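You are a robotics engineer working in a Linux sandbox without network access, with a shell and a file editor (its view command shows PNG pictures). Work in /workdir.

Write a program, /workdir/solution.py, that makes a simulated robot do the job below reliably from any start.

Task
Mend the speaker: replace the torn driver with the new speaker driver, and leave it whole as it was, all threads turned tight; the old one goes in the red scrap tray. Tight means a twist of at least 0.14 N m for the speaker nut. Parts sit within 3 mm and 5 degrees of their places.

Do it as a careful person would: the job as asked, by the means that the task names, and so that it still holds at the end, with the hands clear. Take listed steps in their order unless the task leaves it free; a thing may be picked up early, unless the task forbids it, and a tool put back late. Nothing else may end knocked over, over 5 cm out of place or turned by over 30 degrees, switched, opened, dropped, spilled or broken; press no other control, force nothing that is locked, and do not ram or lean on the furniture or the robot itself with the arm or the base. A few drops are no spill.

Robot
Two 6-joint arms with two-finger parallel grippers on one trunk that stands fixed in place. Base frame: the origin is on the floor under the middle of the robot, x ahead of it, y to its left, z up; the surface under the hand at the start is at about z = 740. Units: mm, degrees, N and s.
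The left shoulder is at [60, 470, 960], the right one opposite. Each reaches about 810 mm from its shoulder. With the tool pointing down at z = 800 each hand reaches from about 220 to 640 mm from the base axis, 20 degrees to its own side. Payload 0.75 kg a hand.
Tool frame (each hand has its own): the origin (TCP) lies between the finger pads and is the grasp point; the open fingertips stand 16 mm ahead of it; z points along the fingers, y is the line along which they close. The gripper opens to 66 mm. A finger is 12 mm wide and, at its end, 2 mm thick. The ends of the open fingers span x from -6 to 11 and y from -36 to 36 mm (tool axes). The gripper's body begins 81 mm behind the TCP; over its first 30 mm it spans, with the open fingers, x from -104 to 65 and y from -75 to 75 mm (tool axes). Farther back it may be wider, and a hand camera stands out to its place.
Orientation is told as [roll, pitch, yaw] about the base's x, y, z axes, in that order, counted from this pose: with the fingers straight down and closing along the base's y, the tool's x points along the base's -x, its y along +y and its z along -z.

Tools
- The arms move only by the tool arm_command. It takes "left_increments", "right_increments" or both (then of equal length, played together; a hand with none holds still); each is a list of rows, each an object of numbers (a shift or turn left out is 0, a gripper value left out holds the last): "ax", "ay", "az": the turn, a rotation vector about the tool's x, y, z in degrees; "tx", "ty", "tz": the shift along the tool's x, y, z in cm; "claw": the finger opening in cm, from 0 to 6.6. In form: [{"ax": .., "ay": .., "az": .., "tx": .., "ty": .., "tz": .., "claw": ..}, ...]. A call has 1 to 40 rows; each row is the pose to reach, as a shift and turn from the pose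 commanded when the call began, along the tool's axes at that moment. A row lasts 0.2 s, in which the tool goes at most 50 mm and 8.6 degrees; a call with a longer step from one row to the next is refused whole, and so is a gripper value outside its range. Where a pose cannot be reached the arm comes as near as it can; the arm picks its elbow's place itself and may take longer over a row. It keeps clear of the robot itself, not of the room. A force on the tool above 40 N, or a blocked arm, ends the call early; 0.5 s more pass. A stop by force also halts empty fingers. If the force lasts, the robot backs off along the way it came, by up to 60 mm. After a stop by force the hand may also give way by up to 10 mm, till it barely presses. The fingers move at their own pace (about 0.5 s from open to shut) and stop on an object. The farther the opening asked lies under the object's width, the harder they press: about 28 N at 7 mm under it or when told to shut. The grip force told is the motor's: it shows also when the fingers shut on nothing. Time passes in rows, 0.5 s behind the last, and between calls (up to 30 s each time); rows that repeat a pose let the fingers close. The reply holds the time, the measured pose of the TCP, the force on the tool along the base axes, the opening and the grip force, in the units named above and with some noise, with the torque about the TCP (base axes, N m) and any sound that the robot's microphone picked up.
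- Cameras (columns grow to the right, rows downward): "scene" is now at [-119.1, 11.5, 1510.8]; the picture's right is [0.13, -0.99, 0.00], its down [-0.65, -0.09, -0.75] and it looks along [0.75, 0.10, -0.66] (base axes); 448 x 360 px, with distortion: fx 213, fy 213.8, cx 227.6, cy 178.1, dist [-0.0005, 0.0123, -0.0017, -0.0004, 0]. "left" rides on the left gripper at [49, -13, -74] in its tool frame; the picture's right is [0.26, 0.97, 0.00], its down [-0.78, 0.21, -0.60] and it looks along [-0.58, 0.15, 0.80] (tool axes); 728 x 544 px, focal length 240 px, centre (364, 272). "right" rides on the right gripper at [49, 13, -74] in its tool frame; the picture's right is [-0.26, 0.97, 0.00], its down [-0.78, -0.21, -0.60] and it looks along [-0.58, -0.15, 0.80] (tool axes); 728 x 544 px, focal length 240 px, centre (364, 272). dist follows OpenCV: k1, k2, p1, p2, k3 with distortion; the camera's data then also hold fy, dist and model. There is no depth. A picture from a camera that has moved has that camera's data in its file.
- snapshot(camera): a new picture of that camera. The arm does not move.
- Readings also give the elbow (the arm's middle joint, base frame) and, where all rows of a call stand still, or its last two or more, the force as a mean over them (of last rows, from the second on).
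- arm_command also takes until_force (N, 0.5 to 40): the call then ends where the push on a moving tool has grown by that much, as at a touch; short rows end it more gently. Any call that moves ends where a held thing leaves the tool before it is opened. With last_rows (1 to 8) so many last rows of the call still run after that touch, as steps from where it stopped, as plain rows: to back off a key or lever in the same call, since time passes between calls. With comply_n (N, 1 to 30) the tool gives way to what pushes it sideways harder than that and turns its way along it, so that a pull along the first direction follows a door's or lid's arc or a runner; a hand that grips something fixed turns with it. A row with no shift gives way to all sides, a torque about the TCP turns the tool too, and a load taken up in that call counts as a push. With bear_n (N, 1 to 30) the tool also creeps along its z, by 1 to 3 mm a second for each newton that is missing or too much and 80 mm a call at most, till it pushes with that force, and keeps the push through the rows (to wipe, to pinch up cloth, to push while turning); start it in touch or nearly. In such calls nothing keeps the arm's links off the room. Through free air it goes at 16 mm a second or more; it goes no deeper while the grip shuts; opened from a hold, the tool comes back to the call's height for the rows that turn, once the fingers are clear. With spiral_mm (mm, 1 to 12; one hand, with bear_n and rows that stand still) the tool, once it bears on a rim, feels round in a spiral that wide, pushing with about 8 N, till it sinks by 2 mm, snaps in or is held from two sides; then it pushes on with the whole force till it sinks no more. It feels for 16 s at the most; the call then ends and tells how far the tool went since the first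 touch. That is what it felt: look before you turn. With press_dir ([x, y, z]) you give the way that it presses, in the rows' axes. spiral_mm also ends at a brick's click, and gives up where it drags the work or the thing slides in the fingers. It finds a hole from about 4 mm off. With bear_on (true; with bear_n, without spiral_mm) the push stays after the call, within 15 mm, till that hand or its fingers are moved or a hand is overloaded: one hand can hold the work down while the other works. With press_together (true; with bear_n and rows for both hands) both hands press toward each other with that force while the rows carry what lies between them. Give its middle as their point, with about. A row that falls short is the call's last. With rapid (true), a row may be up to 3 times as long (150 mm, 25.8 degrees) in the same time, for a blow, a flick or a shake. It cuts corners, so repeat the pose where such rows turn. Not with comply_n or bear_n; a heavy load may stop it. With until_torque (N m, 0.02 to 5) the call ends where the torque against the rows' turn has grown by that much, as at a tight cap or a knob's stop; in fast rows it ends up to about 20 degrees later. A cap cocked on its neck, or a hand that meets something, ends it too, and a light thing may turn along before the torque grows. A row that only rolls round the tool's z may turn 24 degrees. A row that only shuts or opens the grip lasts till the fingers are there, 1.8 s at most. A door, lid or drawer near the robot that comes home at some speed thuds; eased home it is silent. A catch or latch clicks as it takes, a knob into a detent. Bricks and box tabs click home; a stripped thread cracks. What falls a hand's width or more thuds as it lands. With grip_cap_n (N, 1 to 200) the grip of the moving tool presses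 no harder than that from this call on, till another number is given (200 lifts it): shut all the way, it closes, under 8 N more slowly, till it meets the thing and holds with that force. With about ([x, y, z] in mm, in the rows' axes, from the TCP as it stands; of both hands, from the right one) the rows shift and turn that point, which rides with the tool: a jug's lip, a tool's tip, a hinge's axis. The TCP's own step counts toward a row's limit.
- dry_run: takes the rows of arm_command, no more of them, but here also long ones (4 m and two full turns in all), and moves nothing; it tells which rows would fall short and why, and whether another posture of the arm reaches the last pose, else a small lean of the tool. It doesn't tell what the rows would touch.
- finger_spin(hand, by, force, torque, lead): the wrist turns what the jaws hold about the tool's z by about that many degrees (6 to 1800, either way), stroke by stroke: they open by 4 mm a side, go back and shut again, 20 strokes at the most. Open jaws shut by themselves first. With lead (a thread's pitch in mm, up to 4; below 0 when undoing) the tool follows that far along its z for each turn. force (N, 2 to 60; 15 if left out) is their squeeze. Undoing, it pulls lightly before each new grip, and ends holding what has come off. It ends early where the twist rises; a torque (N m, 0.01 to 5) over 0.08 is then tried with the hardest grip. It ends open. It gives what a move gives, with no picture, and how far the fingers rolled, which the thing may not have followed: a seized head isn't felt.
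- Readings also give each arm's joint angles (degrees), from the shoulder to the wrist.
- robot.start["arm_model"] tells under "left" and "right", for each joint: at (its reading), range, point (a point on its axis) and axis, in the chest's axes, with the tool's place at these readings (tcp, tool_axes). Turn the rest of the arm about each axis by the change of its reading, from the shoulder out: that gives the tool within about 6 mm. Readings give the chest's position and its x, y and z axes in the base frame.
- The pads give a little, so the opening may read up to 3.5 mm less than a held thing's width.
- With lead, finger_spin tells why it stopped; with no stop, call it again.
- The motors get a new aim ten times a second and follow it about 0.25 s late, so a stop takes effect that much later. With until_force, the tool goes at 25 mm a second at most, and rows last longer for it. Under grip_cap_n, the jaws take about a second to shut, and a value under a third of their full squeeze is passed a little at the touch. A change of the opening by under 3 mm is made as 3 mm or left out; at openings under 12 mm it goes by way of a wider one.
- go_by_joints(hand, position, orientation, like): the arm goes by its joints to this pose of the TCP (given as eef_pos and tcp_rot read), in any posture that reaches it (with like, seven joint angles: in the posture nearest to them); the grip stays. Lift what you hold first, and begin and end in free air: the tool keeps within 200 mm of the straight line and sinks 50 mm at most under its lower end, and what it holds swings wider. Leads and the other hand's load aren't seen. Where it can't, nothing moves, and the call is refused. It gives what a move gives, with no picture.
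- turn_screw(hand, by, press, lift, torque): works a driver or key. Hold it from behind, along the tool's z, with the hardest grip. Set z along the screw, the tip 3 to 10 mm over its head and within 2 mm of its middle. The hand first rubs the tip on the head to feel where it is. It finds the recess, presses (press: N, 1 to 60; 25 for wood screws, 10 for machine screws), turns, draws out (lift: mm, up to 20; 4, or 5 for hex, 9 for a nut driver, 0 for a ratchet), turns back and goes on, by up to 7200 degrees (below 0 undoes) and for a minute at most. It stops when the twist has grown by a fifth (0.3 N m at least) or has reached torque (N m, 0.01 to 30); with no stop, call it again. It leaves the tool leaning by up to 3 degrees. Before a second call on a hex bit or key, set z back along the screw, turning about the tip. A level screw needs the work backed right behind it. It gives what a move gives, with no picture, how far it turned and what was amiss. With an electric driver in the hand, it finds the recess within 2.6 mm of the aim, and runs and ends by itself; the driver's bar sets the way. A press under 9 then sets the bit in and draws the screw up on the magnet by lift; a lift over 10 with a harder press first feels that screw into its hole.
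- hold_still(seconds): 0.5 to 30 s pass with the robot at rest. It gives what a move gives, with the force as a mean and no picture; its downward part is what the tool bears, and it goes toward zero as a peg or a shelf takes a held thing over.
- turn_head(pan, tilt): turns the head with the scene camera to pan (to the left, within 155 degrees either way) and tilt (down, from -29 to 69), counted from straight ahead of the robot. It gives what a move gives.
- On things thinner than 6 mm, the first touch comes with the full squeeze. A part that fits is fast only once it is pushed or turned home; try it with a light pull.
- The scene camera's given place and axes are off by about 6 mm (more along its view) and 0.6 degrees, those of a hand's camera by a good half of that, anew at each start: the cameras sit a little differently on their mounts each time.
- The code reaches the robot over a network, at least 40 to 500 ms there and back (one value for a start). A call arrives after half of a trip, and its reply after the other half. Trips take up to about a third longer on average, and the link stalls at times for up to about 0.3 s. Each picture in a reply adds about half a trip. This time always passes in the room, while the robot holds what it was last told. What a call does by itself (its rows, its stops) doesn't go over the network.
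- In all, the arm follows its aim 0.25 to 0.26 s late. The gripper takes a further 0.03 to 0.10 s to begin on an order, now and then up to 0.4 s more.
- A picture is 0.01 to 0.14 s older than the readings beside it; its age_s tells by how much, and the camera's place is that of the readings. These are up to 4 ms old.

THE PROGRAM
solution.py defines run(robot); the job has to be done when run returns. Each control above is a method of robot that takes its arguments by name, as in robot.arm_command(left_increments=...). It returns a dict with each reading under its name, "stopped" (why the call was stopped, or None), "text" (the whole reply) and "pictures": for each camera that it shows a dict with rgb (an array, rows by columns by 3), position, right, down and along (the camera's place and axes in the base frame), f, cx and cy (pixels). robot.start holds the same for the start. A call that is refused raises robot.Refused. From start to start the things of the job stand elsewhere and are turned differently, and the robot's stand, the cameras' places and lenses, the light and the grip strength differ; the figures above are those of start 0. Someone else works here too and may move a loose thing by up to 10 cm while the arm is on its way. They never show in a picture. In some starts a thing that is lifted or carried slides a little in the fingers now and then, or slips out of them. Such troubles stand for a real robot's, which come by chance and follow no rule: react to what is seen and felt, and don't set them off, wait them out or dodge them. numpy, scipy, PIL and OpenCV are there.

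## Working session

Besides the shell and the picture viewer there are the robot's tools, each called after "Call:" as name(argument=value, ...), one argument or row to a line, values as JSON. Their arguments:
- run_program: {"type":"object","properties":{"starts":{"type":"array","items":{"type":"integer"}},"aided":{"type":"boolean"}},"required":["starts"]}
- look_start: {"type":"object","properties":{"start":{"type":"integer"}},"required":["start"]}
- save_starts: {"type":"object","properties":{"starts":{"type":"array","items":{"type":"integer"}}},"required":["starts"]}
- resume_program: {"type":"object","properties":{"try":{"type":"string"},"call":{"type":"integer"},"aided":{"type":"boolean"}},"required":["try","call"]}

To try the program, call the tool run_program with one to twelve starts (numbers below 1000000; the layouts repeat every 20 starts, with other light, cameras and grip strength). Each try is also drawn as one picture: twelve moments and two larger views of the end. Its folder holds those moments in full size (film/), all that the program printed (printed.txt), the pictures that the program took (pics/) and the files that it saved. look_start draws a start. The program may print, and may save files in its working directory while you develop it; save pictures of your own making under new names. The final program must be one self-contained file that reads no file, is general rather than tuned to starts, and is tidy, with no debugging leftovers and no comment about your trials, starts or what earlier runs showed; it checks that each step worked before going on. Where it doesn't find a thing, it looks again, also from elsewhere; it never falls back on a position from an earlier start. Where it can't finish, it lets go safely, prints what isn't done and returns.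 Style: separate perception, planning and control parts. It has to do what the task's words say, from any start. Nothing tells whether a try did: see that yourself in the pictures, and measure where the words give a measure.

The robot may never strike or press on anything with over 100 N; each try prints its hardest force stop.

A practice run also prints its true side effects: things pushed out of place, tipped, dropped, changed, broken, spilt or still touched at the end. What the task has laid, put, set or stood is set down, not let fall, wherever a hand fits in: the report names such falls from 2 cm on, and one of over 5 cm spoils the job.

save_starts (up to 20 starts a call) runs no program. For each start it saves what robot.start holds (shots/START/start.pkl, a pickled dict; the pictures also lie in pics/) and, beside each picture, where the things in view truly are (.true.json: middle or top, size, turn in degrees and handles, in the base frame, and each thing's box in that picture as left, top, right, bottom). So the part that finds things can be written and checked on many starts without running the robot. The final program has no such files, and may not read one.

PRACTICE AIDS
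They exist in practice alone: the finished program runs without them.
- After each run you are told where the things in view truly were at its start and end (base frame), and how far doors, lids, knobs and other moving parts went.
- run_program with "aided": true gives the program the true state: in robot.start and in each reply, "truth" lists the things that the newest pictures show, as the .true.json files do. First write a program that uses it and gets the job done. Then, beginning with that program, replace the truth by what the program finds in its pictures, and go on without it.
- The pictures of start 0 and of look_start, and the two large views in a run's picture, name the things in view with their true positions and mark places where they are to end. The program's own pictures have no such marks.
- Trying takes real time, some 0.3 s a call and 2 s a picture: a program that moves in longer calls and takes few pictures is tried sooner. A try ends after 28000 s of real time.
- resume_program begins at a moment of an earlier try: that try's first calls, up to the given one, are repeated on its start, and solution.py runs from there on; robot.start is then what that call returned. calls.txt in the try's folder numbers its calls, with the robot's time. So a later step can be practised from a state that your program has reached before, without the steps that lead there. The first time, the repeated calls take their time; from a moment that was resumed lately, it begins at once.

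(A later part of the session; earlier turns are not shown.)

```bash
cd /workdir; cat src/48_repair*
```

```text
# =============================================================================
# Control: the steps of the repair
# =============================================================================

STROKE = (-135.0, 135.0)        # the last joint's angles between which a nut is turned; rising undoes it
SNUG, TIGHT = 0.09, 0.18        # twists, in N m, at which a nut has met the plate and is safely tight
SHORT = 0.5                     # how far over the plate brisk turning ends
HOP = 8.0                       # how far the open fingers rise off the plate before they turn back
FEELING = 5.0                   # the push with which a part feels for its seat
STRAY = [40, 55, 9, 9, 9, 18]   # how far the speaker may shift and turn from the work place
NUDGES = np.array([(0, 0), (1, 0), (-1, 0), (0, 1), (0, -1)])


class Repair(Mechanic):
    """Each step brings the speaker one stage on, checks that, and may be called again after a trouble."""

    def __init__(self, robot):
        super().__init__(robot)
        self.home = self.work = None
        self.on_bench = False       # is the speaker to stay at the work place?
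        self.leads = {}             # how far each kind of spin has to aim off
        self.drags = []             # the twists read while the nuts turned freely

    def take_stock(self):
        kit = self.kit
        wanted = ((kit.speaker, BOARD), (kit.spare, BOARD), (kit.tray, TABLE))
        for hand in self.hands:
            self.park(hand)
        view = self.sight.overview()
        for thing, level in wanted:
            self.sight.spot(view, thing, level)
        for thing, level in wanted[:2]:
            self.locate(thing, level)
        self.bench = Bench(view, kit)
        self.work = self.bench.work_place()

    def bring_spare(self, blocked=()):
        """Moves the new driver if it lies on these footprints or, if there is room for it nearer, too far off."""
        spare = self.kit.spare
        if spare.pose is None or touches(spare, blocked) or not can_take(self.kit, self.left, spare, spare.pose):
            plan = plan_handing(self.bench, self.hands, spare, self.left, (spare.pose or self.work).p[:2], blocked)
            if plan:
                self.shift(plan[0], spare, plan[1])
        if spare.pose is None or touches(spare, blocked):
            raise Trouble("the new driver is in the way")

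    def carry_speaker(self, target):
        speaker = self.kit.speaker
        able = (hand for hand in self.hands if hand.held is speaker
                or hand.partner.held is not speaker and can_put(self.kit, hand, speaker, target))
        hand = next(able, None)
        if hand is None:
            raise Trouble("the speaker is out of reach")
        self.shift(hand, speaker, target)
        hand.move(hand.pose.raised(50))
        self.check(hand, speaker)

    def bring_speaker(self):
        speaker = self.kit.speaker
        if speaker.pose:
            self.survey.face(speaker, self.work.yaw)
            self.home = self.home or speaker.pose
            self.bring_spare(work_footprints(self.kit, self.work))
        self.carry_speaker(self.work)
        self.on_bench = True

    def keep_speaker(self):
        """Brings the speaker back to the work place if it has strayed from there."""
        speaker = self.kit.speaker
        if self.work and speaker.pose is None and not any(hand.held is speaker for hand in self.hands):
            self.locate(speaker)
        if self.on_bench and (speaker.pose is None or (np.abs(self.work.step_to(speaker.pose)) > STRAY).any()):
            if speaker.pose:
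                self.lay_down(work_footprints(self.kit, self.work))
            self.work = self.bench.work_place(self.kit.footprints(speaker))
            self.carry_speaker(self.work)

    def make_way(self, thing):
        """Moves what stands next to a thing that the fingers cannot get round."""
        kit = self.kit
        other = neighbour(kit, thing)
        if other is kit.speaker and self.on_bench:
            self.work = self.bench.work_place(kit.footprints(other) + berth(thing), lambda pose: can_work(kit, self.left, pose))
            self.carry_speaker(self.work)
        elif other and other is not kit.speaker:
            self.hand_on(other, self.left, other.pose.p[:2], berth(thing))
        else:
            self.locate(thing, thing.pose.p[2])

    def return_speaker(self):
        self.on_bench = False
        self.carry_speaker(self.home)

    def set_aside(self, part, offset):
        """Puts a part that has come off on a free place, near one given in the speaker's frame."""
        if part.perch or any(hand.held is part for hand in self.hands):
            self.hand_on(part, self.left, self.kit.speaker.pose.apply([*offset, 0])[:2])

    def remove_grille(self):
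        if self.kit.grille.seated:
            self.pull_grille()
        self.set_aside(self.kit.grille, (0, -110))

    def pull_grille(self):
        """The right hand holds the speaker down by its end, while the left pulls harder and harder."""
        kit, left, right = self.kit, self.left, self.right
        holding, pulling = tool_pose((-48, 0, 29), 0, 55), grip_pose(kit.grille, 0, -22)
        before = holding @ Pose((0, 0, -80))
        if not self.glance(right, kit.speaker):
            raise Strayed(kit.speaker)
        self.hover(left, kit.grille, pulling)
        self.cross(right, kit.speaker.pose @ tool_pose((-165, 0, 135), 0, 45), OPEN)
        self.check(right, kit.speaker)
        right.move(kit.speaker.pose @ before)
        self.survey.distrust(right)
        self.check(right, kit.speaker)
        right.settle(kit.speaker.pose @ before)
        try:
            right.reach(kit.speaker.pose @ holding, pace=10.0)
            right.grip(0)
            right.bear(-8.0)
            if abs(right.opening - kit.speaker.width) > 4:
                raise Trouble("the fingers did not get the speaker")
            self.survey.loosen(kit.speaker, 4.0)
            self.aim(left, kit.grille, pulling)
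            self.close_on(left, kit.grille, pulling)
            start = left.pose
            for pull in np.arange(5.0, 34.0, 2.0):
                if -right.lift < min(pull + 2, 24) and right.force[2] < 28:
                    right.bear(max(right.lift - 6, -25))
                left.bear(pull, 2)
                if not self.link.latched or left.pose.p[2] > start.p[2] + 9:
                    break
            else:
                self.let_go(left, kit.grille)
                raise Trouble("the grille did not come off")
            kit.set_seated(kit.grille, False)
            self.link.latched = False
            left.lift = kit.grille.weight
            left.glide(start.raised(52), 8.0)
        finally:
            right.bear(0.0)
            right.grip(OPEN)
            right.reach(kit.speaker.pose @ before, kit.speaker.pose @ before.shifted((-40, 0, 40)), pace=15.0)
            self.survey.loosen(kit.speaker, 3.0)
        self.park(right)

    def nut_centre(self, nut):
        """Where the pads belong on the nut that is between them."""
        return np.r_[self.left.pads[:2], (self.kit.where(nut) @ grip_pose(nut)).p[2]]

    def overshoot(self, nut):
        """How far the pads stand above their place on the nut."""
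        return self.left.pads[2] - self.nut_centre(nut)[2]

    def check_pinch(self, nut, highest=5.0):
        if not (-3 < self.left.opening - nut.width < 3 and -5 < self.overshoot(nut) < highest):
            self.leave_nut(nut)
            self.confirm(nut)
            raise Trouble("the fingers did not hold the nut")

    def whirl(self, kind, centre, angle, **options):
        """Spins the tool round a point, aiming off by what spins of this kind have missed it by."""
        hand, lead = self.left, self.leads.get(kind, np.zeros(3))
        free = hand.spin(centre + lead, angle, **options)
        if free:
            self.leads[kind] = np.clip(lead + 0.6 * (centre - hand.pads) * [1, 1, hand.opening > 30], -7, 7)
        return free

    def regrip(self, nut, angle):
        """Takes a new grip on a nut, with the last joint at this angle.

        A grip across the last one brings the nut to the middle of the pads.
        """
        hand, centre = self.left, self.nut_centre(nut)
        hand.lift = 0.0
        rising = hand.led([hand.over(centre + UP * HOP * share, hand.q[5]) for share in (0.5, 1.0)])
        hand.send([hand.over(centre, hand.q[5])] * 2 + rising, nut.width + 22)
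        for hop in (HOP, 0.0, 0.0):
            self.whirl((nut, "open", round((angle - hand.q[5]) / 200)), centre, angle, hop=hop)
            note("   XERR", (hand.pose.local(centre) - [PAD, 0, 0]).round(1))  # DBG
            if (np.abs(hand.pose.local(centre) - [PAD, 0, 0]) < [1.8, 4.0, 2.5]).all():
                break
        hand.grip(0)
        self.check_pinch(nut)

    def screw(self, nut, by, pace=None, rest=0, **options):
        """Turns the gripped nut out (or in) by this many degrees, briskly or at a pace; False if it grew stiff."""
        hand, start, centre = self.left, self.left.q[5], self.nut_centre(nut)
        hand.lift = -3.0 if pace else -2.0 * (by < 0)
        free = (hand.roll(centre, start + by, pace, rest, **options) if pace else
                self.whirl((nut, "shut", round(by / 200)), centre, start + by, **options))
        nut.proud = float(np.clip(nut.proud + PITCH * (hand.q[5] - start) / 360, -0.5, THREAD))
        note("   proud", round(nut.proud, 2), "twist", round(hand.twist, 2))  # DBG
        self.check_pinch(nut, 20.0 if by > 0 else 5.0)      # a nut that comes free rises with the hand
        return free

    def pinch_nut(self, nut):
        """Lowers the fingers round a nut on its stud and grips it twice, crosswise."""
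        hand = self.left
        self.hover(hand, nut, grip_pose(nut))
        hand.glide(self.kit.where(nut) @ grip_pose(nut), 4.0, 8)
        hand.grip(0)
        self.check_pinch(nut)
        self.regrip(nut, hand.q[5] - np.copysign(90, hand.q[5]))

    def follow_nut(self, nut):
        """The speaker has gone along with the gripped nut, and may have turned round it."""
        speaker, centre = self.kit.speaker, self.nut_centre(nut)
        speaker.pose = speaker.pose.shifted((centre - self.kit.where(nut).p) * [1, 1, 0])
        self.survey.swing(speaker, centre, 8.0)
        self.survey.loosen(speaker, 2.0)

    def leave_nut(self, nut):
        self.follow_nut(nut)
        self.let_go(self.left, nut)

    def comes_up(self):
        """Tries with a light pull whether the gripped nut is free; if not, the hand eases off again."""
        hand, start = self.left, self.left.pose
        for lift in (4.0, 6.5):
            hand.glide(start, lift=lift)
            rise, pull = hand.pose.p[2] - start.p[2], -hand.force[2]
            note("PULL", round(rise, 1), hand.force)  # DBG
            if rise > max(2.2, 1.7 * pull - 1.2):
                return True
            if pull > 2.6:
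                break
        hand.glide(start, calming=6, lift=0.0)
        return False

    def take_nut(self, nut):
        self.follow_nut(nut)
        self.left.held, self.left.hold = nut, grip_pose(nut).inverse()
        self.take_up(self.left, 22.0)

    def undo_nut(self, nut):
        """A nut that has left its thread may bind on the stud, so the turning ends soon after that."""
        stroke = STROKE[1] - STROKE[0]
        self.pinch_nut(nut)
        self.screw(nut, np.clip(STROKE[1] - self.left.q[5], 30, 90), 6.0)
        for _ in range(16):
            remaining = (THREAD + 0.25 - nut.proud) * 360 / PITCH
            self.regrip(nut, STROKE[0])
            if remaining > stroke:
                self.screw(nut, stroke)
                if self.overshoot(nut) > 4 and self.comes_up():
                    return self.take_nut(nut)
                continue
            for by in (remaining, stroke - remaining):
                self.screw(nut, by, until_torque=SNUG + 0.03)
                if self.comes_up():
                    return self.take_nut(nut)
        self.leave_nut(nut)
        raise Trouble("a nut did not come free")

    def remove_nut(self, nut):
        if nut.seated:
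            self.undo_nut(nut)
            self.check(self.left, self.kit.speaker)
        self.set_aside(nut, (nut.seat.p[0], 88))

    def remove_plate(self):
        plate = self.kit.plate
        if plate.seated:
            self.pick(Carry(self.left, plate, grip_pose(plate), None))
        self.set_aside(plate, (200, -60))

    def find_torn(self):
        kit, hand = self.kit, self.left
        for x, rise in ((-20, 130), (0, 110), (-40, 150), (20, 120)):
            self.travel(hand, kit.speaker.pose @ tool_pose((x, 0, rise)), OPEN)
            view = self.sight.view(hand)
            well = self.sight.observe(hand, view, kit.speaker) and self.sight.torn_well(hand, view)
            if well:
                return kit.set_well(well)
        raise Trouble("the torn driver was not found")

    def scrap_torn(self):
        kit, hand = self.kit, self.right
        if not hand.held:
            self.locate(kit.tray, TABLE)
        self.fetch(hand, kit.torn, kit.tray.pose.raised(TRAY_FLOOR))
        self.survey.loosen(kit.tray, 2.0)
        self.travel(hand, kit.tray.pose.raised(TRAY_FLOOR + 90) @ hand.hold.inverse())
        self.check(hand, kit.tray)
        self.put(hand, kit.tray.pose.raised(TRAY_FLOOR))
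        hand.move(hand.within_reach(hand.pose.raised(45)), opening=OPEN)
        self.check(hand, kit.torn)
        if np.linalg.norm((kit.torn.pose.p - kit.tray.pose.p)[:2]) > 25:
            raise Trouble("the torn driver does not lie in the tray")

    def align(self, part, rise):
        """Looks at the speaker and the held part together; returns the tool's pose with the part seated."""
        kit, hand = self.kit, self.left

        def goal():
            return kit.speaker.pose @ part.seat.raised(part.proud) @ hand.hold.inverse()

        self.survey.loosen(kit.speaker, 1.0)
        side = np.copysign(1, kit.speaker.pose.local(hand.pose.p)[1])
        flank = kit.speaker.half[1] + part.half[1]
        asides = (0, 0) if part.round else side * (flank + np.array((23, 5) if side > 0 else (48, 20)))
        for second, aside in enumerate(asides):
            spot = hand.within_reach(goal().raised(rise).shifted(kit.speaker.pose.R[:, 1] * aside))
            if np.linalg.norm(spot.p - hand.pose.p) < 45 and hand.pose.p[2] > spot.p[2] - 6:
                hand.move(spot)
            else:
                self.travel(hand, spot)
            if second or part.round:
                hand.glide(spot, 8.0)
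            view = self.sight.view(hand)
            if self.sight.inspect(hand, view) and hand.overlap < 3.5 and not part.round:
                self.lay_down()
                raise Trouble(f"the {part.name} has slid to the fingertips")
            if not self.sight.observe(hand, view, kit.speaker) and not second:
                raise Strayed(kit.speaker)
        return goal()

    def lean_on(self, part, goal, ledge, nudge):
        """Brings the held part to just over a ledge, nudged aside, and lets it bear down there."""
        self.left.lift = part.weight
        self.left.glide(goal.shifted(self.kit.speaker.pose.R @ [*nudge, ledge + 1]), 2.5, 6, part.weight - FEELING)
        note("STAGE", ledge, nudge, goal.step_to(self.left.pose).round(1), self.left.force, truth_now(self, part))  # DBG

    def feel_in(self, part, goal, ledge):
        """Presses the held part on a ledge over its seat, here and round about, till it sinks past it."""
        for nudge in NUDGES:
            self.lean_on(part, goal, ledge, 2.0 * nudge)
            if self.left.pose.p[2] < goal.p[2] + ledge - min(3.0, 0.55 * ledge):
                return True
        return False

    def bed(self, part, goal):
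        """Takes the held part the rest of its way; the grille is pressed, here and round about, till it snaps in."""
        if part is not self.kit.grille:
            self.left.glide(goal, 2.5, 6)
            return True
        for nudge in NUDGES:
            self.lean_on(part, goal, DECK - SEAM, 3.0 * nudge)
            if self.press_home(self.left):
                return True
        return False

    def insert(self, part, ledges):
        """Lowers the held part onto its seat; ledges are the heights over it at which it may catch."""
        hand = self.left
        clear = max(ledges[0], STUD_TOP - part.seat.p[2] - part.proud) + 8
        for _ in range(3):
            goal = self.align(part, clear)
            if not part.round:
                hand.move(hand.pose.raised(12), goal.raised(clear + 12), goal.raised(clear), pace=20.0)
            hand.settle(goal.raised(ledges[0] + 6))
            if all(self.feel_in(part, goal, ledge) for ledge in ledges) and self.bed(part, goal):
                return
            hand.lift = part.weight
            hand.glide(goal.raised(clear), 4.0, 8)
        self.lay_down()
        part.fallen = True
        raise Trouble(f"the {part.name} did not go onto its seat")

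    def fit(self, part, ledges):
        """Takes a part from the board and lowers it into its place in the speaker."""
        self.fetch(self.left, part, self.kit.speaker.pose @ part.seat.raised(part.proud), True)
        self.insert(part, ledges)

    def leave(self, part):
        self.kit.set_seated(part, True)
        self.survey.loosen(self.kit.speaker, 1.5)
        self.let_go(self.left, part)

    def confirm(self, part):
        """Looks whether a part sits in its place in the speaker."""
        kit, hand, seat = self.kit, self.left, self.kit.where(part)
        for rise, back in ((30, 0), (55, -25)):
            self.travel(hand, seat @ grip_pose(part).shifted((back, 0, rise)), OPEN)
            view = self.sight.view(hand)
            pose = self.sight.observe(hand, view, kit.speaker) and self.sight.lodged(hand, view, part)
            if pose:
                kit.lodge(part, pose)
                break
        else:
            self.search(part, seat)
        if not part.seated:
            raise Trouble(f"the {part.name} does not sit in its place")

    def fit_spare(self):
        spare = self.kit.spare
        if not spare.seated:
            self.fit(spare, (DECK - DRIVER_SEAT, 6))
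            self.leave(spare)
        self.confirm(spare)

    def fit_plate(self):
        plate = self.kit.plate
        if not plate.seated:
            self.fit(plate, (STUD_TOP - PLATE_SEAT, 6))
            self.leave(plate)
        self.confirm(plate)

    def start_nut(self, nut):
        """Sets a nut on its stud and turns it in till it holds."""
        hand = self.left
        nut.proud = THREAD
        self.fit(nut, (STUD_TOP - NUT_SEAT - THREAD,))
        start = hand.q[5]
        hand.lift = -2.0
        hand.spin(hand.pads, STROKE[0])
        if self.comes_up():
            raise Trouble("a nut did not catch its thread")
        self.kit.set_seated(nut, True)
        nut.proud -= PITCH * (start - STROKE[0]) / 360
        hand.held = None

    def run_down(self, nut):
        """Turns a nut in briskly, till it stands just short of the plate."""
        self.pinch_nut(nut) if nut.seated else self.start_nut(nut)
        for _ in range(14):
            if nut.proud < SHORT + 0.05:
                break
            self.regrip(nut, STROKE[1])
            if self.screw(nut, max(STROKE[0] - STROKE[1], (SHORT - nut.proud) * 360 / PITCH), until_torque=SNUG + 0.03):
                self.drags.append(self.left.twist)
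            elif nut.proud < SHORT + 1:
                break

    def place_nut(self, nut):
        """The plate would tip under one nut alone, so the first one is left just short of it."""
        self.run_down(nut)
        self.leave_nut(nut)

    def wring(self, nut):
        """Turns the gripped nut on in small steps, reading the twist after each; returns the greatest."""
        drag, twists, peak, stiff = np.clip(np.median(self.drags or [0.08]), 0.04, 0.14), [], 0.0, 0
        while peak < TIGHT and stiff < 11 and self.left.q[5] > STROKE[0] - 20:
            self.screw(nut, -5.0, 3.0, 4)
            twists.append(self.left.twist - drag)
            peak = max(peak, sum(twists[-3:]) / 3)
            stiff += peak > SNUG
            if len(twists) > 7 and peak < SNUG / 2:
                break
        note("WRING", round(drag, 3), np.round(twists, 2), round(peak, 3))  # DBG
        return peak

    def tighten_nut(self, nut):
        self.run_down(nut)
        wanted = TIGHT
        for _ in range(9):
            self.regrip(nut, STROKE[1])
            if not self.screw(nut, -190, 6.0, until_torque=SNUG):
                peak = self.wring(nut)
                if peak >= wanted:
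                    print(f"A nut is turned tight with {peak:.2f} N m.")
                    return self.leave_nut(nut)
                wanted = max(wanted - 0.015 * (peak > SNUG), 0.15)
        if self.comes_up():
            self.take_nut(nut)
        else:
            self.leave_nut(nut)
        raise Trouble("a nut did not grow tight")

    def press_home(self, hand):
        """Pushes harder and harder; tells whether the grille has snapped in."""
        start = hand.pose
        for push in np.arange(6.0, 36.0, 2.0):
            if self.link.latched or hand.force[2] > 34.5 or hand.pose.p[2] < start.p[2] - 9:
                break
            hand.bear(-push, 2)
        hand.bear(0.0)
        return self.link.latched

    def latch_grille(self):
        """If the grille sits loose on the speaker, presses on it with the fingertips."""
        if self.link.latched:
            return
        speaker = self.kit.speaker
        carry = next(filter(None, (plan_carry(self.kit, hand, speaker, speaker.pose) for hand in self.hands)), None)
        if carry is None:
            raise Trouble("the speaker is out of reach")
        hand = carry.hand
        self.hover(hand, speaker, carry.grip)
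        hand.grip(20.0)
        top = (speaker.pose @ carry.grip).raised(speaker.height - speaker.tip_z)
        hand.glide(top, 2.5, 6, -FEELING)
        self.press_home(hand)
        hand.reach(hand.within_reach(top.raised(25)))
        if not self.link.latched:
            raise Trouble("the grille did not snap in")

    def fit_grille(self):
        grille = self.kit.grille
        if grille.seated and not self.link.latched:
            self.pick(Carry(self.left, grille, grip_pose(grille), None))
        if not grille.seated:
            self.fit(grille, (STUD_TOP - SEAM, NUT_SEAT - SEAM, PLATE_SEAT - SEAM))
            self.leave(grille)
        self.confirm(grille)

    def stand_back(self):
        for hand in self.hands:
            self.park(hand)

    def recover(self, trouble):
        """Makes the hands and the notes on the things fit for another go at a step."""
        self.free_hands()
        if isinstance(trouble, Slipped):
            self.search(trouble.thing, trouble.place)
        elif isinstance(trouble, Strayed):
            self.locate(trouble.thing, trouble.thing.pose.p[2])
        elif isinstance(trouble, Hemmed) and trouble.thing.pose:
            self.make_way(trouble.thing)

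    def give_up(self):
        """Sets down what the hands hold and draws them back, as far as that can be done."""
        for action in (self.free_hands, self.lay_down, self.stand_back):
            try:
                action()
            except Exception as trouble:
                print(f"While letting go, {trouble}.")


def steps(repair):
    first, second = repair.kit.nuts
    return [("finding the speaker and the new driver", repair.take_stock),
            ("bringing the speaker within reach of both hands", repair.bring_speaker),
            ("taking the grille off", repair.remove_grille),
            ("bringing the new driver within reach", repair.bring_spare),
            ("taking the first nut off", lambda: repair.remove_nut(first)),
            ("taking the second nut off", lambda: repair.remove_nut(second)),
            ("taking the clamp plate off", repair.remove_plate),
            ("finding the torn driver", repair.find_torn),
            ("putting the torn driver in the scrap tray", repair.scrap_torn),
            ("fitting the new driver", repair.fit_spare),
            ("fitting the clamp plate", repair.fit_plate),
            ("screwing the first nut on", lambda: repair.place_nut(first)),
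            ("screwing the second nut on and tight", lambda: repair.tighten_nut(second)),
            ("screwing the first nut tight", lambda: repair.tighten_nut(first)),
            ("pressing the grille on", repair.fit_grille),
            ("putting the speaker back", repair.return_speaker),
            ("making sure that the grille is latched", repair.latch_grille),
            ("drawing the hands back", repair.stand_back)]


def attempt(repair, step, tries=8):
    """Does a step, again after each trouble; returns the last trouble if it never worked."""
    trouble = None
    for _ in range(tries):
        try:
            if trouble:
                repair.recover(trouble)
            repair.keep_speaker()
            step()
            return None
        except Exception as caught:     # whatever went wrong, the hands must still let go safely
            trouble = caught
            note("TROUBLE", caught, "" if isinstance(caught, Trouble) else traceback.format_exc())  # DBG
    return trouble


def run(robot):
    robot = Counted(robot)  # DBG
    repair = Repair(robot)
    first, repair = restore(robot, repair)  # DBG
    todo, undone = steps(repair), []
    for index, (name, step) in enumerate(todo):
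        if not checkpoint(index, first, name, repair):  # DBG
            continue  # DBG
        trouble = attempt(repair, step)
        if trouble:
            repair.give_up()
            print(f"Gave up {name}, as {trouble}.")
            undone.append(name)
            if step != repair.scrap_torn or repair.kit.torn.seated:     # the rest needs only the empty well
                undone += [later for later, _ in todo[index + 1:]]
                break
    print("Not done: " + "; ".join(undone) + "." if undone else "The speaker is mended and the torn driver lies in the scrap tray.")
```

```bash
cd /workdir; cat src/44_mechanic*
```

```text
# =============================================================================
# Control: finding, taking and setting down
# =============================================================================

PARKING = {"left": tool_pose((340, 470, 1000)), "right": tool_pose((340, -470, 1000))}
HEAD_TURNS = [(8, 41), (-12, 46), (28, 46), (8, 58)]
TOUR = {"left": [(x, y) for x in (300, 440, 560) for y in (420, 150)],
        "right": [(x, y) for x in (300, 440, 560) for y in (-340, -110)]}


class Mechanic:
    """The two hands, guided by the cameras."""

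    def __init__(self, robot):
        self.link, self.kit = Link(robot), Kit()
        self.left, self.right = self.hands = [Hand(self.link, side) for side in ("left", "right")]
        self.left.partner, self.right.partner = self.right, self.left
        self.survey = Survey(self.hands, self.kit.things)
        self.sight = Sight(self.link, self.survey, self.kit)
        self.bench = None

    def nearest(self, point):
        return min(self.hands, key=lambda hand: np.linalg.norm(point - hand.chain.shoulder))

    def cross(self, hand, goal, opening=None):
        """Goes to a pose, over the things that stand in the way."""
        start = hand.pose
        floor = BOARD if hand.held is self.kit.speaker else BOARD + DRIVER_HEIGHT
        height = max(floor, skyline(self.kit, start.p, goal.p)) + max(hand.hang(start), hand.hang(goal)) + 14
        rise, descent = ([pose.raised(height - pose.p[2])] * int(pose.p[2] < height - 2) for pose in (start, goal))
        corners = rise + gateway(self.kit, hand, start, goal, height) + descent
        direct = np.linalg.norm((goal.p - start.p)[:2]) < 6 and start.R[:, 2] @ goal.R[:, 2] > 0.9
        hand.move(*([] if direct else map(hand.within_reach, corners)), goal, opening=opening)

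    def park(self, hand):
        if np.linalg.norm(hand.pose.p - PARKING[hand.side].p) > 40:
            self.cross(hand, PARKING[hand.side])

    def travel(self, hand, goal, opening=None):
        """Goes to a pose, with the other hand out of the way."""
        self.park(hand.partner)
        self.cross(hand, goal, opening)

    def glance(self, hand, thing, rise=160.0, spin=0.0, radius=150.0):
        """Looks for a thing from high over its place."""
        self.travel(hand, viewpoint(hand, thing.pose.p + UP * thing.height / 2, rise, spin), None if hand.held else OPEN)
        return self.sight.look(hand, thing, radius)

    def locate(self, thing, level=BOARD):
        """Finds a thing afresh: near its last place, else in the scene camera's pictures, else on a tour with the hands."""
        if thing.pose is not None:
            hand, last = self.nearest(thing.pose.p), thing.pose
            for rise, spin in ((160, 0), (200, 90), (200, -90)):
                self.survey.place(thing, last, 30.0)
                if self.glance(hand, thing, rise, spin):
                    return
                thing.fallen = True
        for pan, tilt in HEAD_TURNS if thing.width > 30 else ():
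            for hand in self.hands:
                self.park(hand)
            self.link.call("turn_head", pan=pan, tilt=tilt)
            if self.sight.spot(self.sight.overview(), thing, level) and self.glance(self.nearest(thing.pose.p), thing):
                return
        for hand in self.hands:
            for x, y in TOUR[hand.side]:
                self.survey.place(thing, Pose.level((x, y, level), 90.0), 30.0)
                if self.glance(hand, thing, 200.0, radius=200.0):
                    return
        thing.pose = None
        raise Trouble(f"the {thing.name} was not found")

    def search(self, thing, place):
        """Finds a thing that has got away at this place: on the speaker, or round about."""
        kit, hand = self.kit, self.left
        thing.shape, thing.fallen = thing.shapes[0], True
        kit.set_seated(thing, False)
        if thing.seat and kit.speaker.solid.gaps(kit.speaker.pose, [*place.p[:2], BOARD]) < thing.half[1] + 40:
            self.survey.loosen(kit.speaker, 3.0)
            for x, rise in ((-30, 170), (20, 200)):
                self.travel(hand, kit.speaker.pose @ tool_pose((x, 0, rise)), OPEN)
                view = self.sight.view(hand)
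                self.sight.observe(hand, view, kit.speaker, 0)
                pose = self.sight.lodged(hand, view, thing, anywhere=True)
                if pose:
                    return kit.lodge(thing, pose)
        level = self.bench.level(place.p)
        self.survey.place(thing, Pose.level([*place.p[:2], level], place.yaw), 30.0)
        self.locate(thing, level)

    def check(self, hand, thing):
        """Looks at a thing from where the hand is; breaks off the step unless it shows, lying as was thought."""
        shape = thing.shape
        if not self.sight.look(hand, thing):
            raise Strayed(thing)
        if thing.shape is not shape:
            raise Trouble(f"the {thing.name} lies on another side")

    def hover(self, hand, thing, grip):
        """Brings the open fingers over a thing, to right above this grip on it."""
        anchor, planned = self.kit.anchor(thing), self.kit.where(thing) @ grip
        back = 0 if anchor.round else 30 * unit(planned.R[:, 0] * [1, 1, 0])
        self.survey.loosen(anchor, 1.0)
        self.travel(hand, hand.within_reach(planned.raised(headroom(thing, grip) + 50).shifted(back)), OPEN)
        self.check(hand, anchor)
        if np.abs(planned.step_to(self.kit.where(thing) @ grip)).max() > 35:
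            raise Trouble(f"the {anchor.name} has been moved")
        hand.move((self.kit.where(thing) @ grip).raised(headroom(thing, grip)), opening=opening_for(thing))
        self.aim(hand, thing, grip)

    def aim(self, hand, thing, grip):
        """Looks at a thing from just over it and corrects the hand, till it stands right above this grip."""
        anchor = self.kit.anchor(thing)
        for _ in range(3):
            planned = self.kit.where(thing) @ grip
            self.check(hand, anchor)
            goal = self.kit.where(thing) @ grip
            change = np.abs(planned.step_to(goal)).max()
            if change < 6:
                return hand.settle(goal.raised(headroom(thing, grip)))
            if change > 35:
                break
            hand.move(goal.raised(headroom(thing, grip)))
        raise Trouble(f"the {anchor.name} does not keep its place")

    def close_on(self, hand, thing, grip):
        """Lowers the hovering hand and shuts the fingers on a thing."""
        place, depth = self.kit.where(thing), thing.height - thing.tip_z
        if depth > 20:      # no quivering till the fingertips are past the top
            astride = (place @ grip).raised(depth - 13)
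            hand.reach(astride, pace=6.0)
            note("    ASTRIDE", astride.step_to(hand.pose).round(1), (hand.pose.local(astride.p)).round(1))  # DBG
            if hand.pose.p[2] > astride.p[2] + 8:
                raise Trouble(f"a finger has come down on the {thing.name}")
        hand.settle(place @ grip, 2.5, 5.0)
        hand.grip(0)
        if not -5 < hand.opening - thing.width < 3:
            self.let_go(hand, thing)
            raise Trouble(f"the fingers did not get the {thing.name}")
        hand.held, hand.hold = thing, gripped_pose(thing, hand.pose.inverse() @ place)

    def let_go(self, hand, thing):
        """Opens the fingers and draws them clear of a thing."""
        hand.held, hand.lift = None, 0.0
        hand.send([hand.q] * 2, opening_for(thing))
        hand.reach(hand.pose @ Pose((0, 0, -45)) if thing.fallen else hand.pose.raised(thing.height - thing.tip_z + 14), pace=10.0)

    def take_up(self, hand, rise):
        """Looks how the gripped thing lies in the fingers, and lifts it off its place."""
        thing, start = hand.held, hand.pose
        self.sight.inspect(hand, self.sight.view(hand), standing=True)
        if thing.pose is None:
            self.kit.set_seated(thing, False)
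            self.survey.loosen(self.kit.speaker, 1.5)
        else:
            thing.pose, thing.fallen = None, bool(thing.swing)
        hand.lift = thing.weight
        hand.glide(hand.within_reach(start.raised(rise)), 4.0)
        if hand.pose.p[2] < start.p[2] + rise / 2:
            raise Trouble(f"the {thing.name} did not come up")

    def pick(self, carry):
        hand, thing = carry.hand, carry.thing
        self.hover(hand, thing, carry.grip)
        self.close_on(hand, thing, carry.grip)
        hand.hold = hand.hold @ Pose.level((0, 0, 0), -carry.spin)
        self.take_up(hand, 14.0 if thing.pose else 26.0)

    def put(self, hand, target, swung=None):
        """Sets the held thing down at a target; one that is swung there ends in its next shape at that other pose."""
        thing = hand.held
        self.travel(hand, (target @ hand.hold.inverse()).raised(14))
        self.sight.inspect(hand, self.sight.view(hand))
        hand.reach((target @ hand.hold.inverse()).raised(-4), pace=4.0)
        hand.bear(-1.5)
        if swung:
            thing.shape = thing.then
            self.survey.place(thing, swung, 15.0)
        else:
            self.survey.place(thing, Pose.level([*(hand.pose @ hand.hold).p[:2], target.p[2]], target.yaw), 2.0, hand)
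        self.let_go(hand, thing)

    def shift(self, hand, thing, target):
        """Takes a thing to a target with this hand."""
        if hand.held is not thing:
            self.pick(plan_carry(self.kit, hand, thing, target))
        self.put(hand, target)

    def hand_on(self, thing, taker, near, footprints=()):
        """Puts a thing on a free place near a point, where the taker can pick it up."""
        plan = plan_handing(self.bench, self.hands, thing, taker, near, footprints)
        if plan is None:
            raise Hemmed(thing)
        self.shift(plan[0], thing, plan[1])

    def stand_up(self, thing):
        """Brings a tipped thing back onto its foot, swing by swing; moves it first where there is no room for one."""
        self.lay_down()
        for _ in range(7):
            plan = plan_swing(self.bench, self.hands, thing)
            if plan:
                carry, place = plan
                self.pick(carry)
                self.put(carry.hand, carry.target, place)
                self.locate(thing)
            else:
                self.hand_on(thing, self.nearest(thing.pose.p), thing.pose.p[:2])
            if not thing.swing:
                return
        raise Trouble(f"the {thing.name} could not be stood up")

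    def fetch(self, hand, thing, target, into_speaker=False):
        """Gets a thing into a hand, gripped so that it can go to a target; first moves it within reach if need be."""
        if thing not in (hand.held, hand.partner.held) and self.kit.where(thing) is None:
            self.locate(thing)
        if thing.swing:
            self.stand_up(thing)
        if hand.held is thing:
            return
        if hand.partner.held is thing or plan_carry(self.kit, hand, thing, target, into_speaker) is None:
            self.hand_on(thing, hand, RELAY_PLACE)
        carry = plan_carry(self.kit, hand, thing, target, into_speaker)
        if carry is None:
            raise Hemmed(thing)
        self.pick(carry)

    def free_hands(self):
        """After a trouble, eases both hands off whatever they touch; loose things stay in the fingers."""
        for hand in self.hands:
            if hand.held and hand.held.seated:
                hand.held = None
            hand.lift = hand.held.weight if hand.held else 0.0
            clear = 105 if hand.held is None else 20 if hand.held is self.kit.speaker else STUD_TOP + 8
            if hand.pose.p[2] - hand.hang(hand.pose) < BOARD + clear:
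                hand.send([hand.q + hand.sag(hand.q)] * 2, None if hand.held else min(OPEN, max(hand.opening, 22) + 16))
                hand.move(hand.within_reach(hand.pose.raised(30)), pace=15.0)

    def lay_down(self, footprints=()):
        """Puts whatever the hands hold on free places nearby."""
        for hand in self.hands:
            if hand.held:
                place = self.bench.place(hand.held, hand.pose.p[:2], lambda pose: can_put(self.kit, hand, hand.held, pose), footprints)
                if place is None:
                    raise Trouble(f"there is no place within reach for the {hand.held.name}")
                self.put(hand, place)
```

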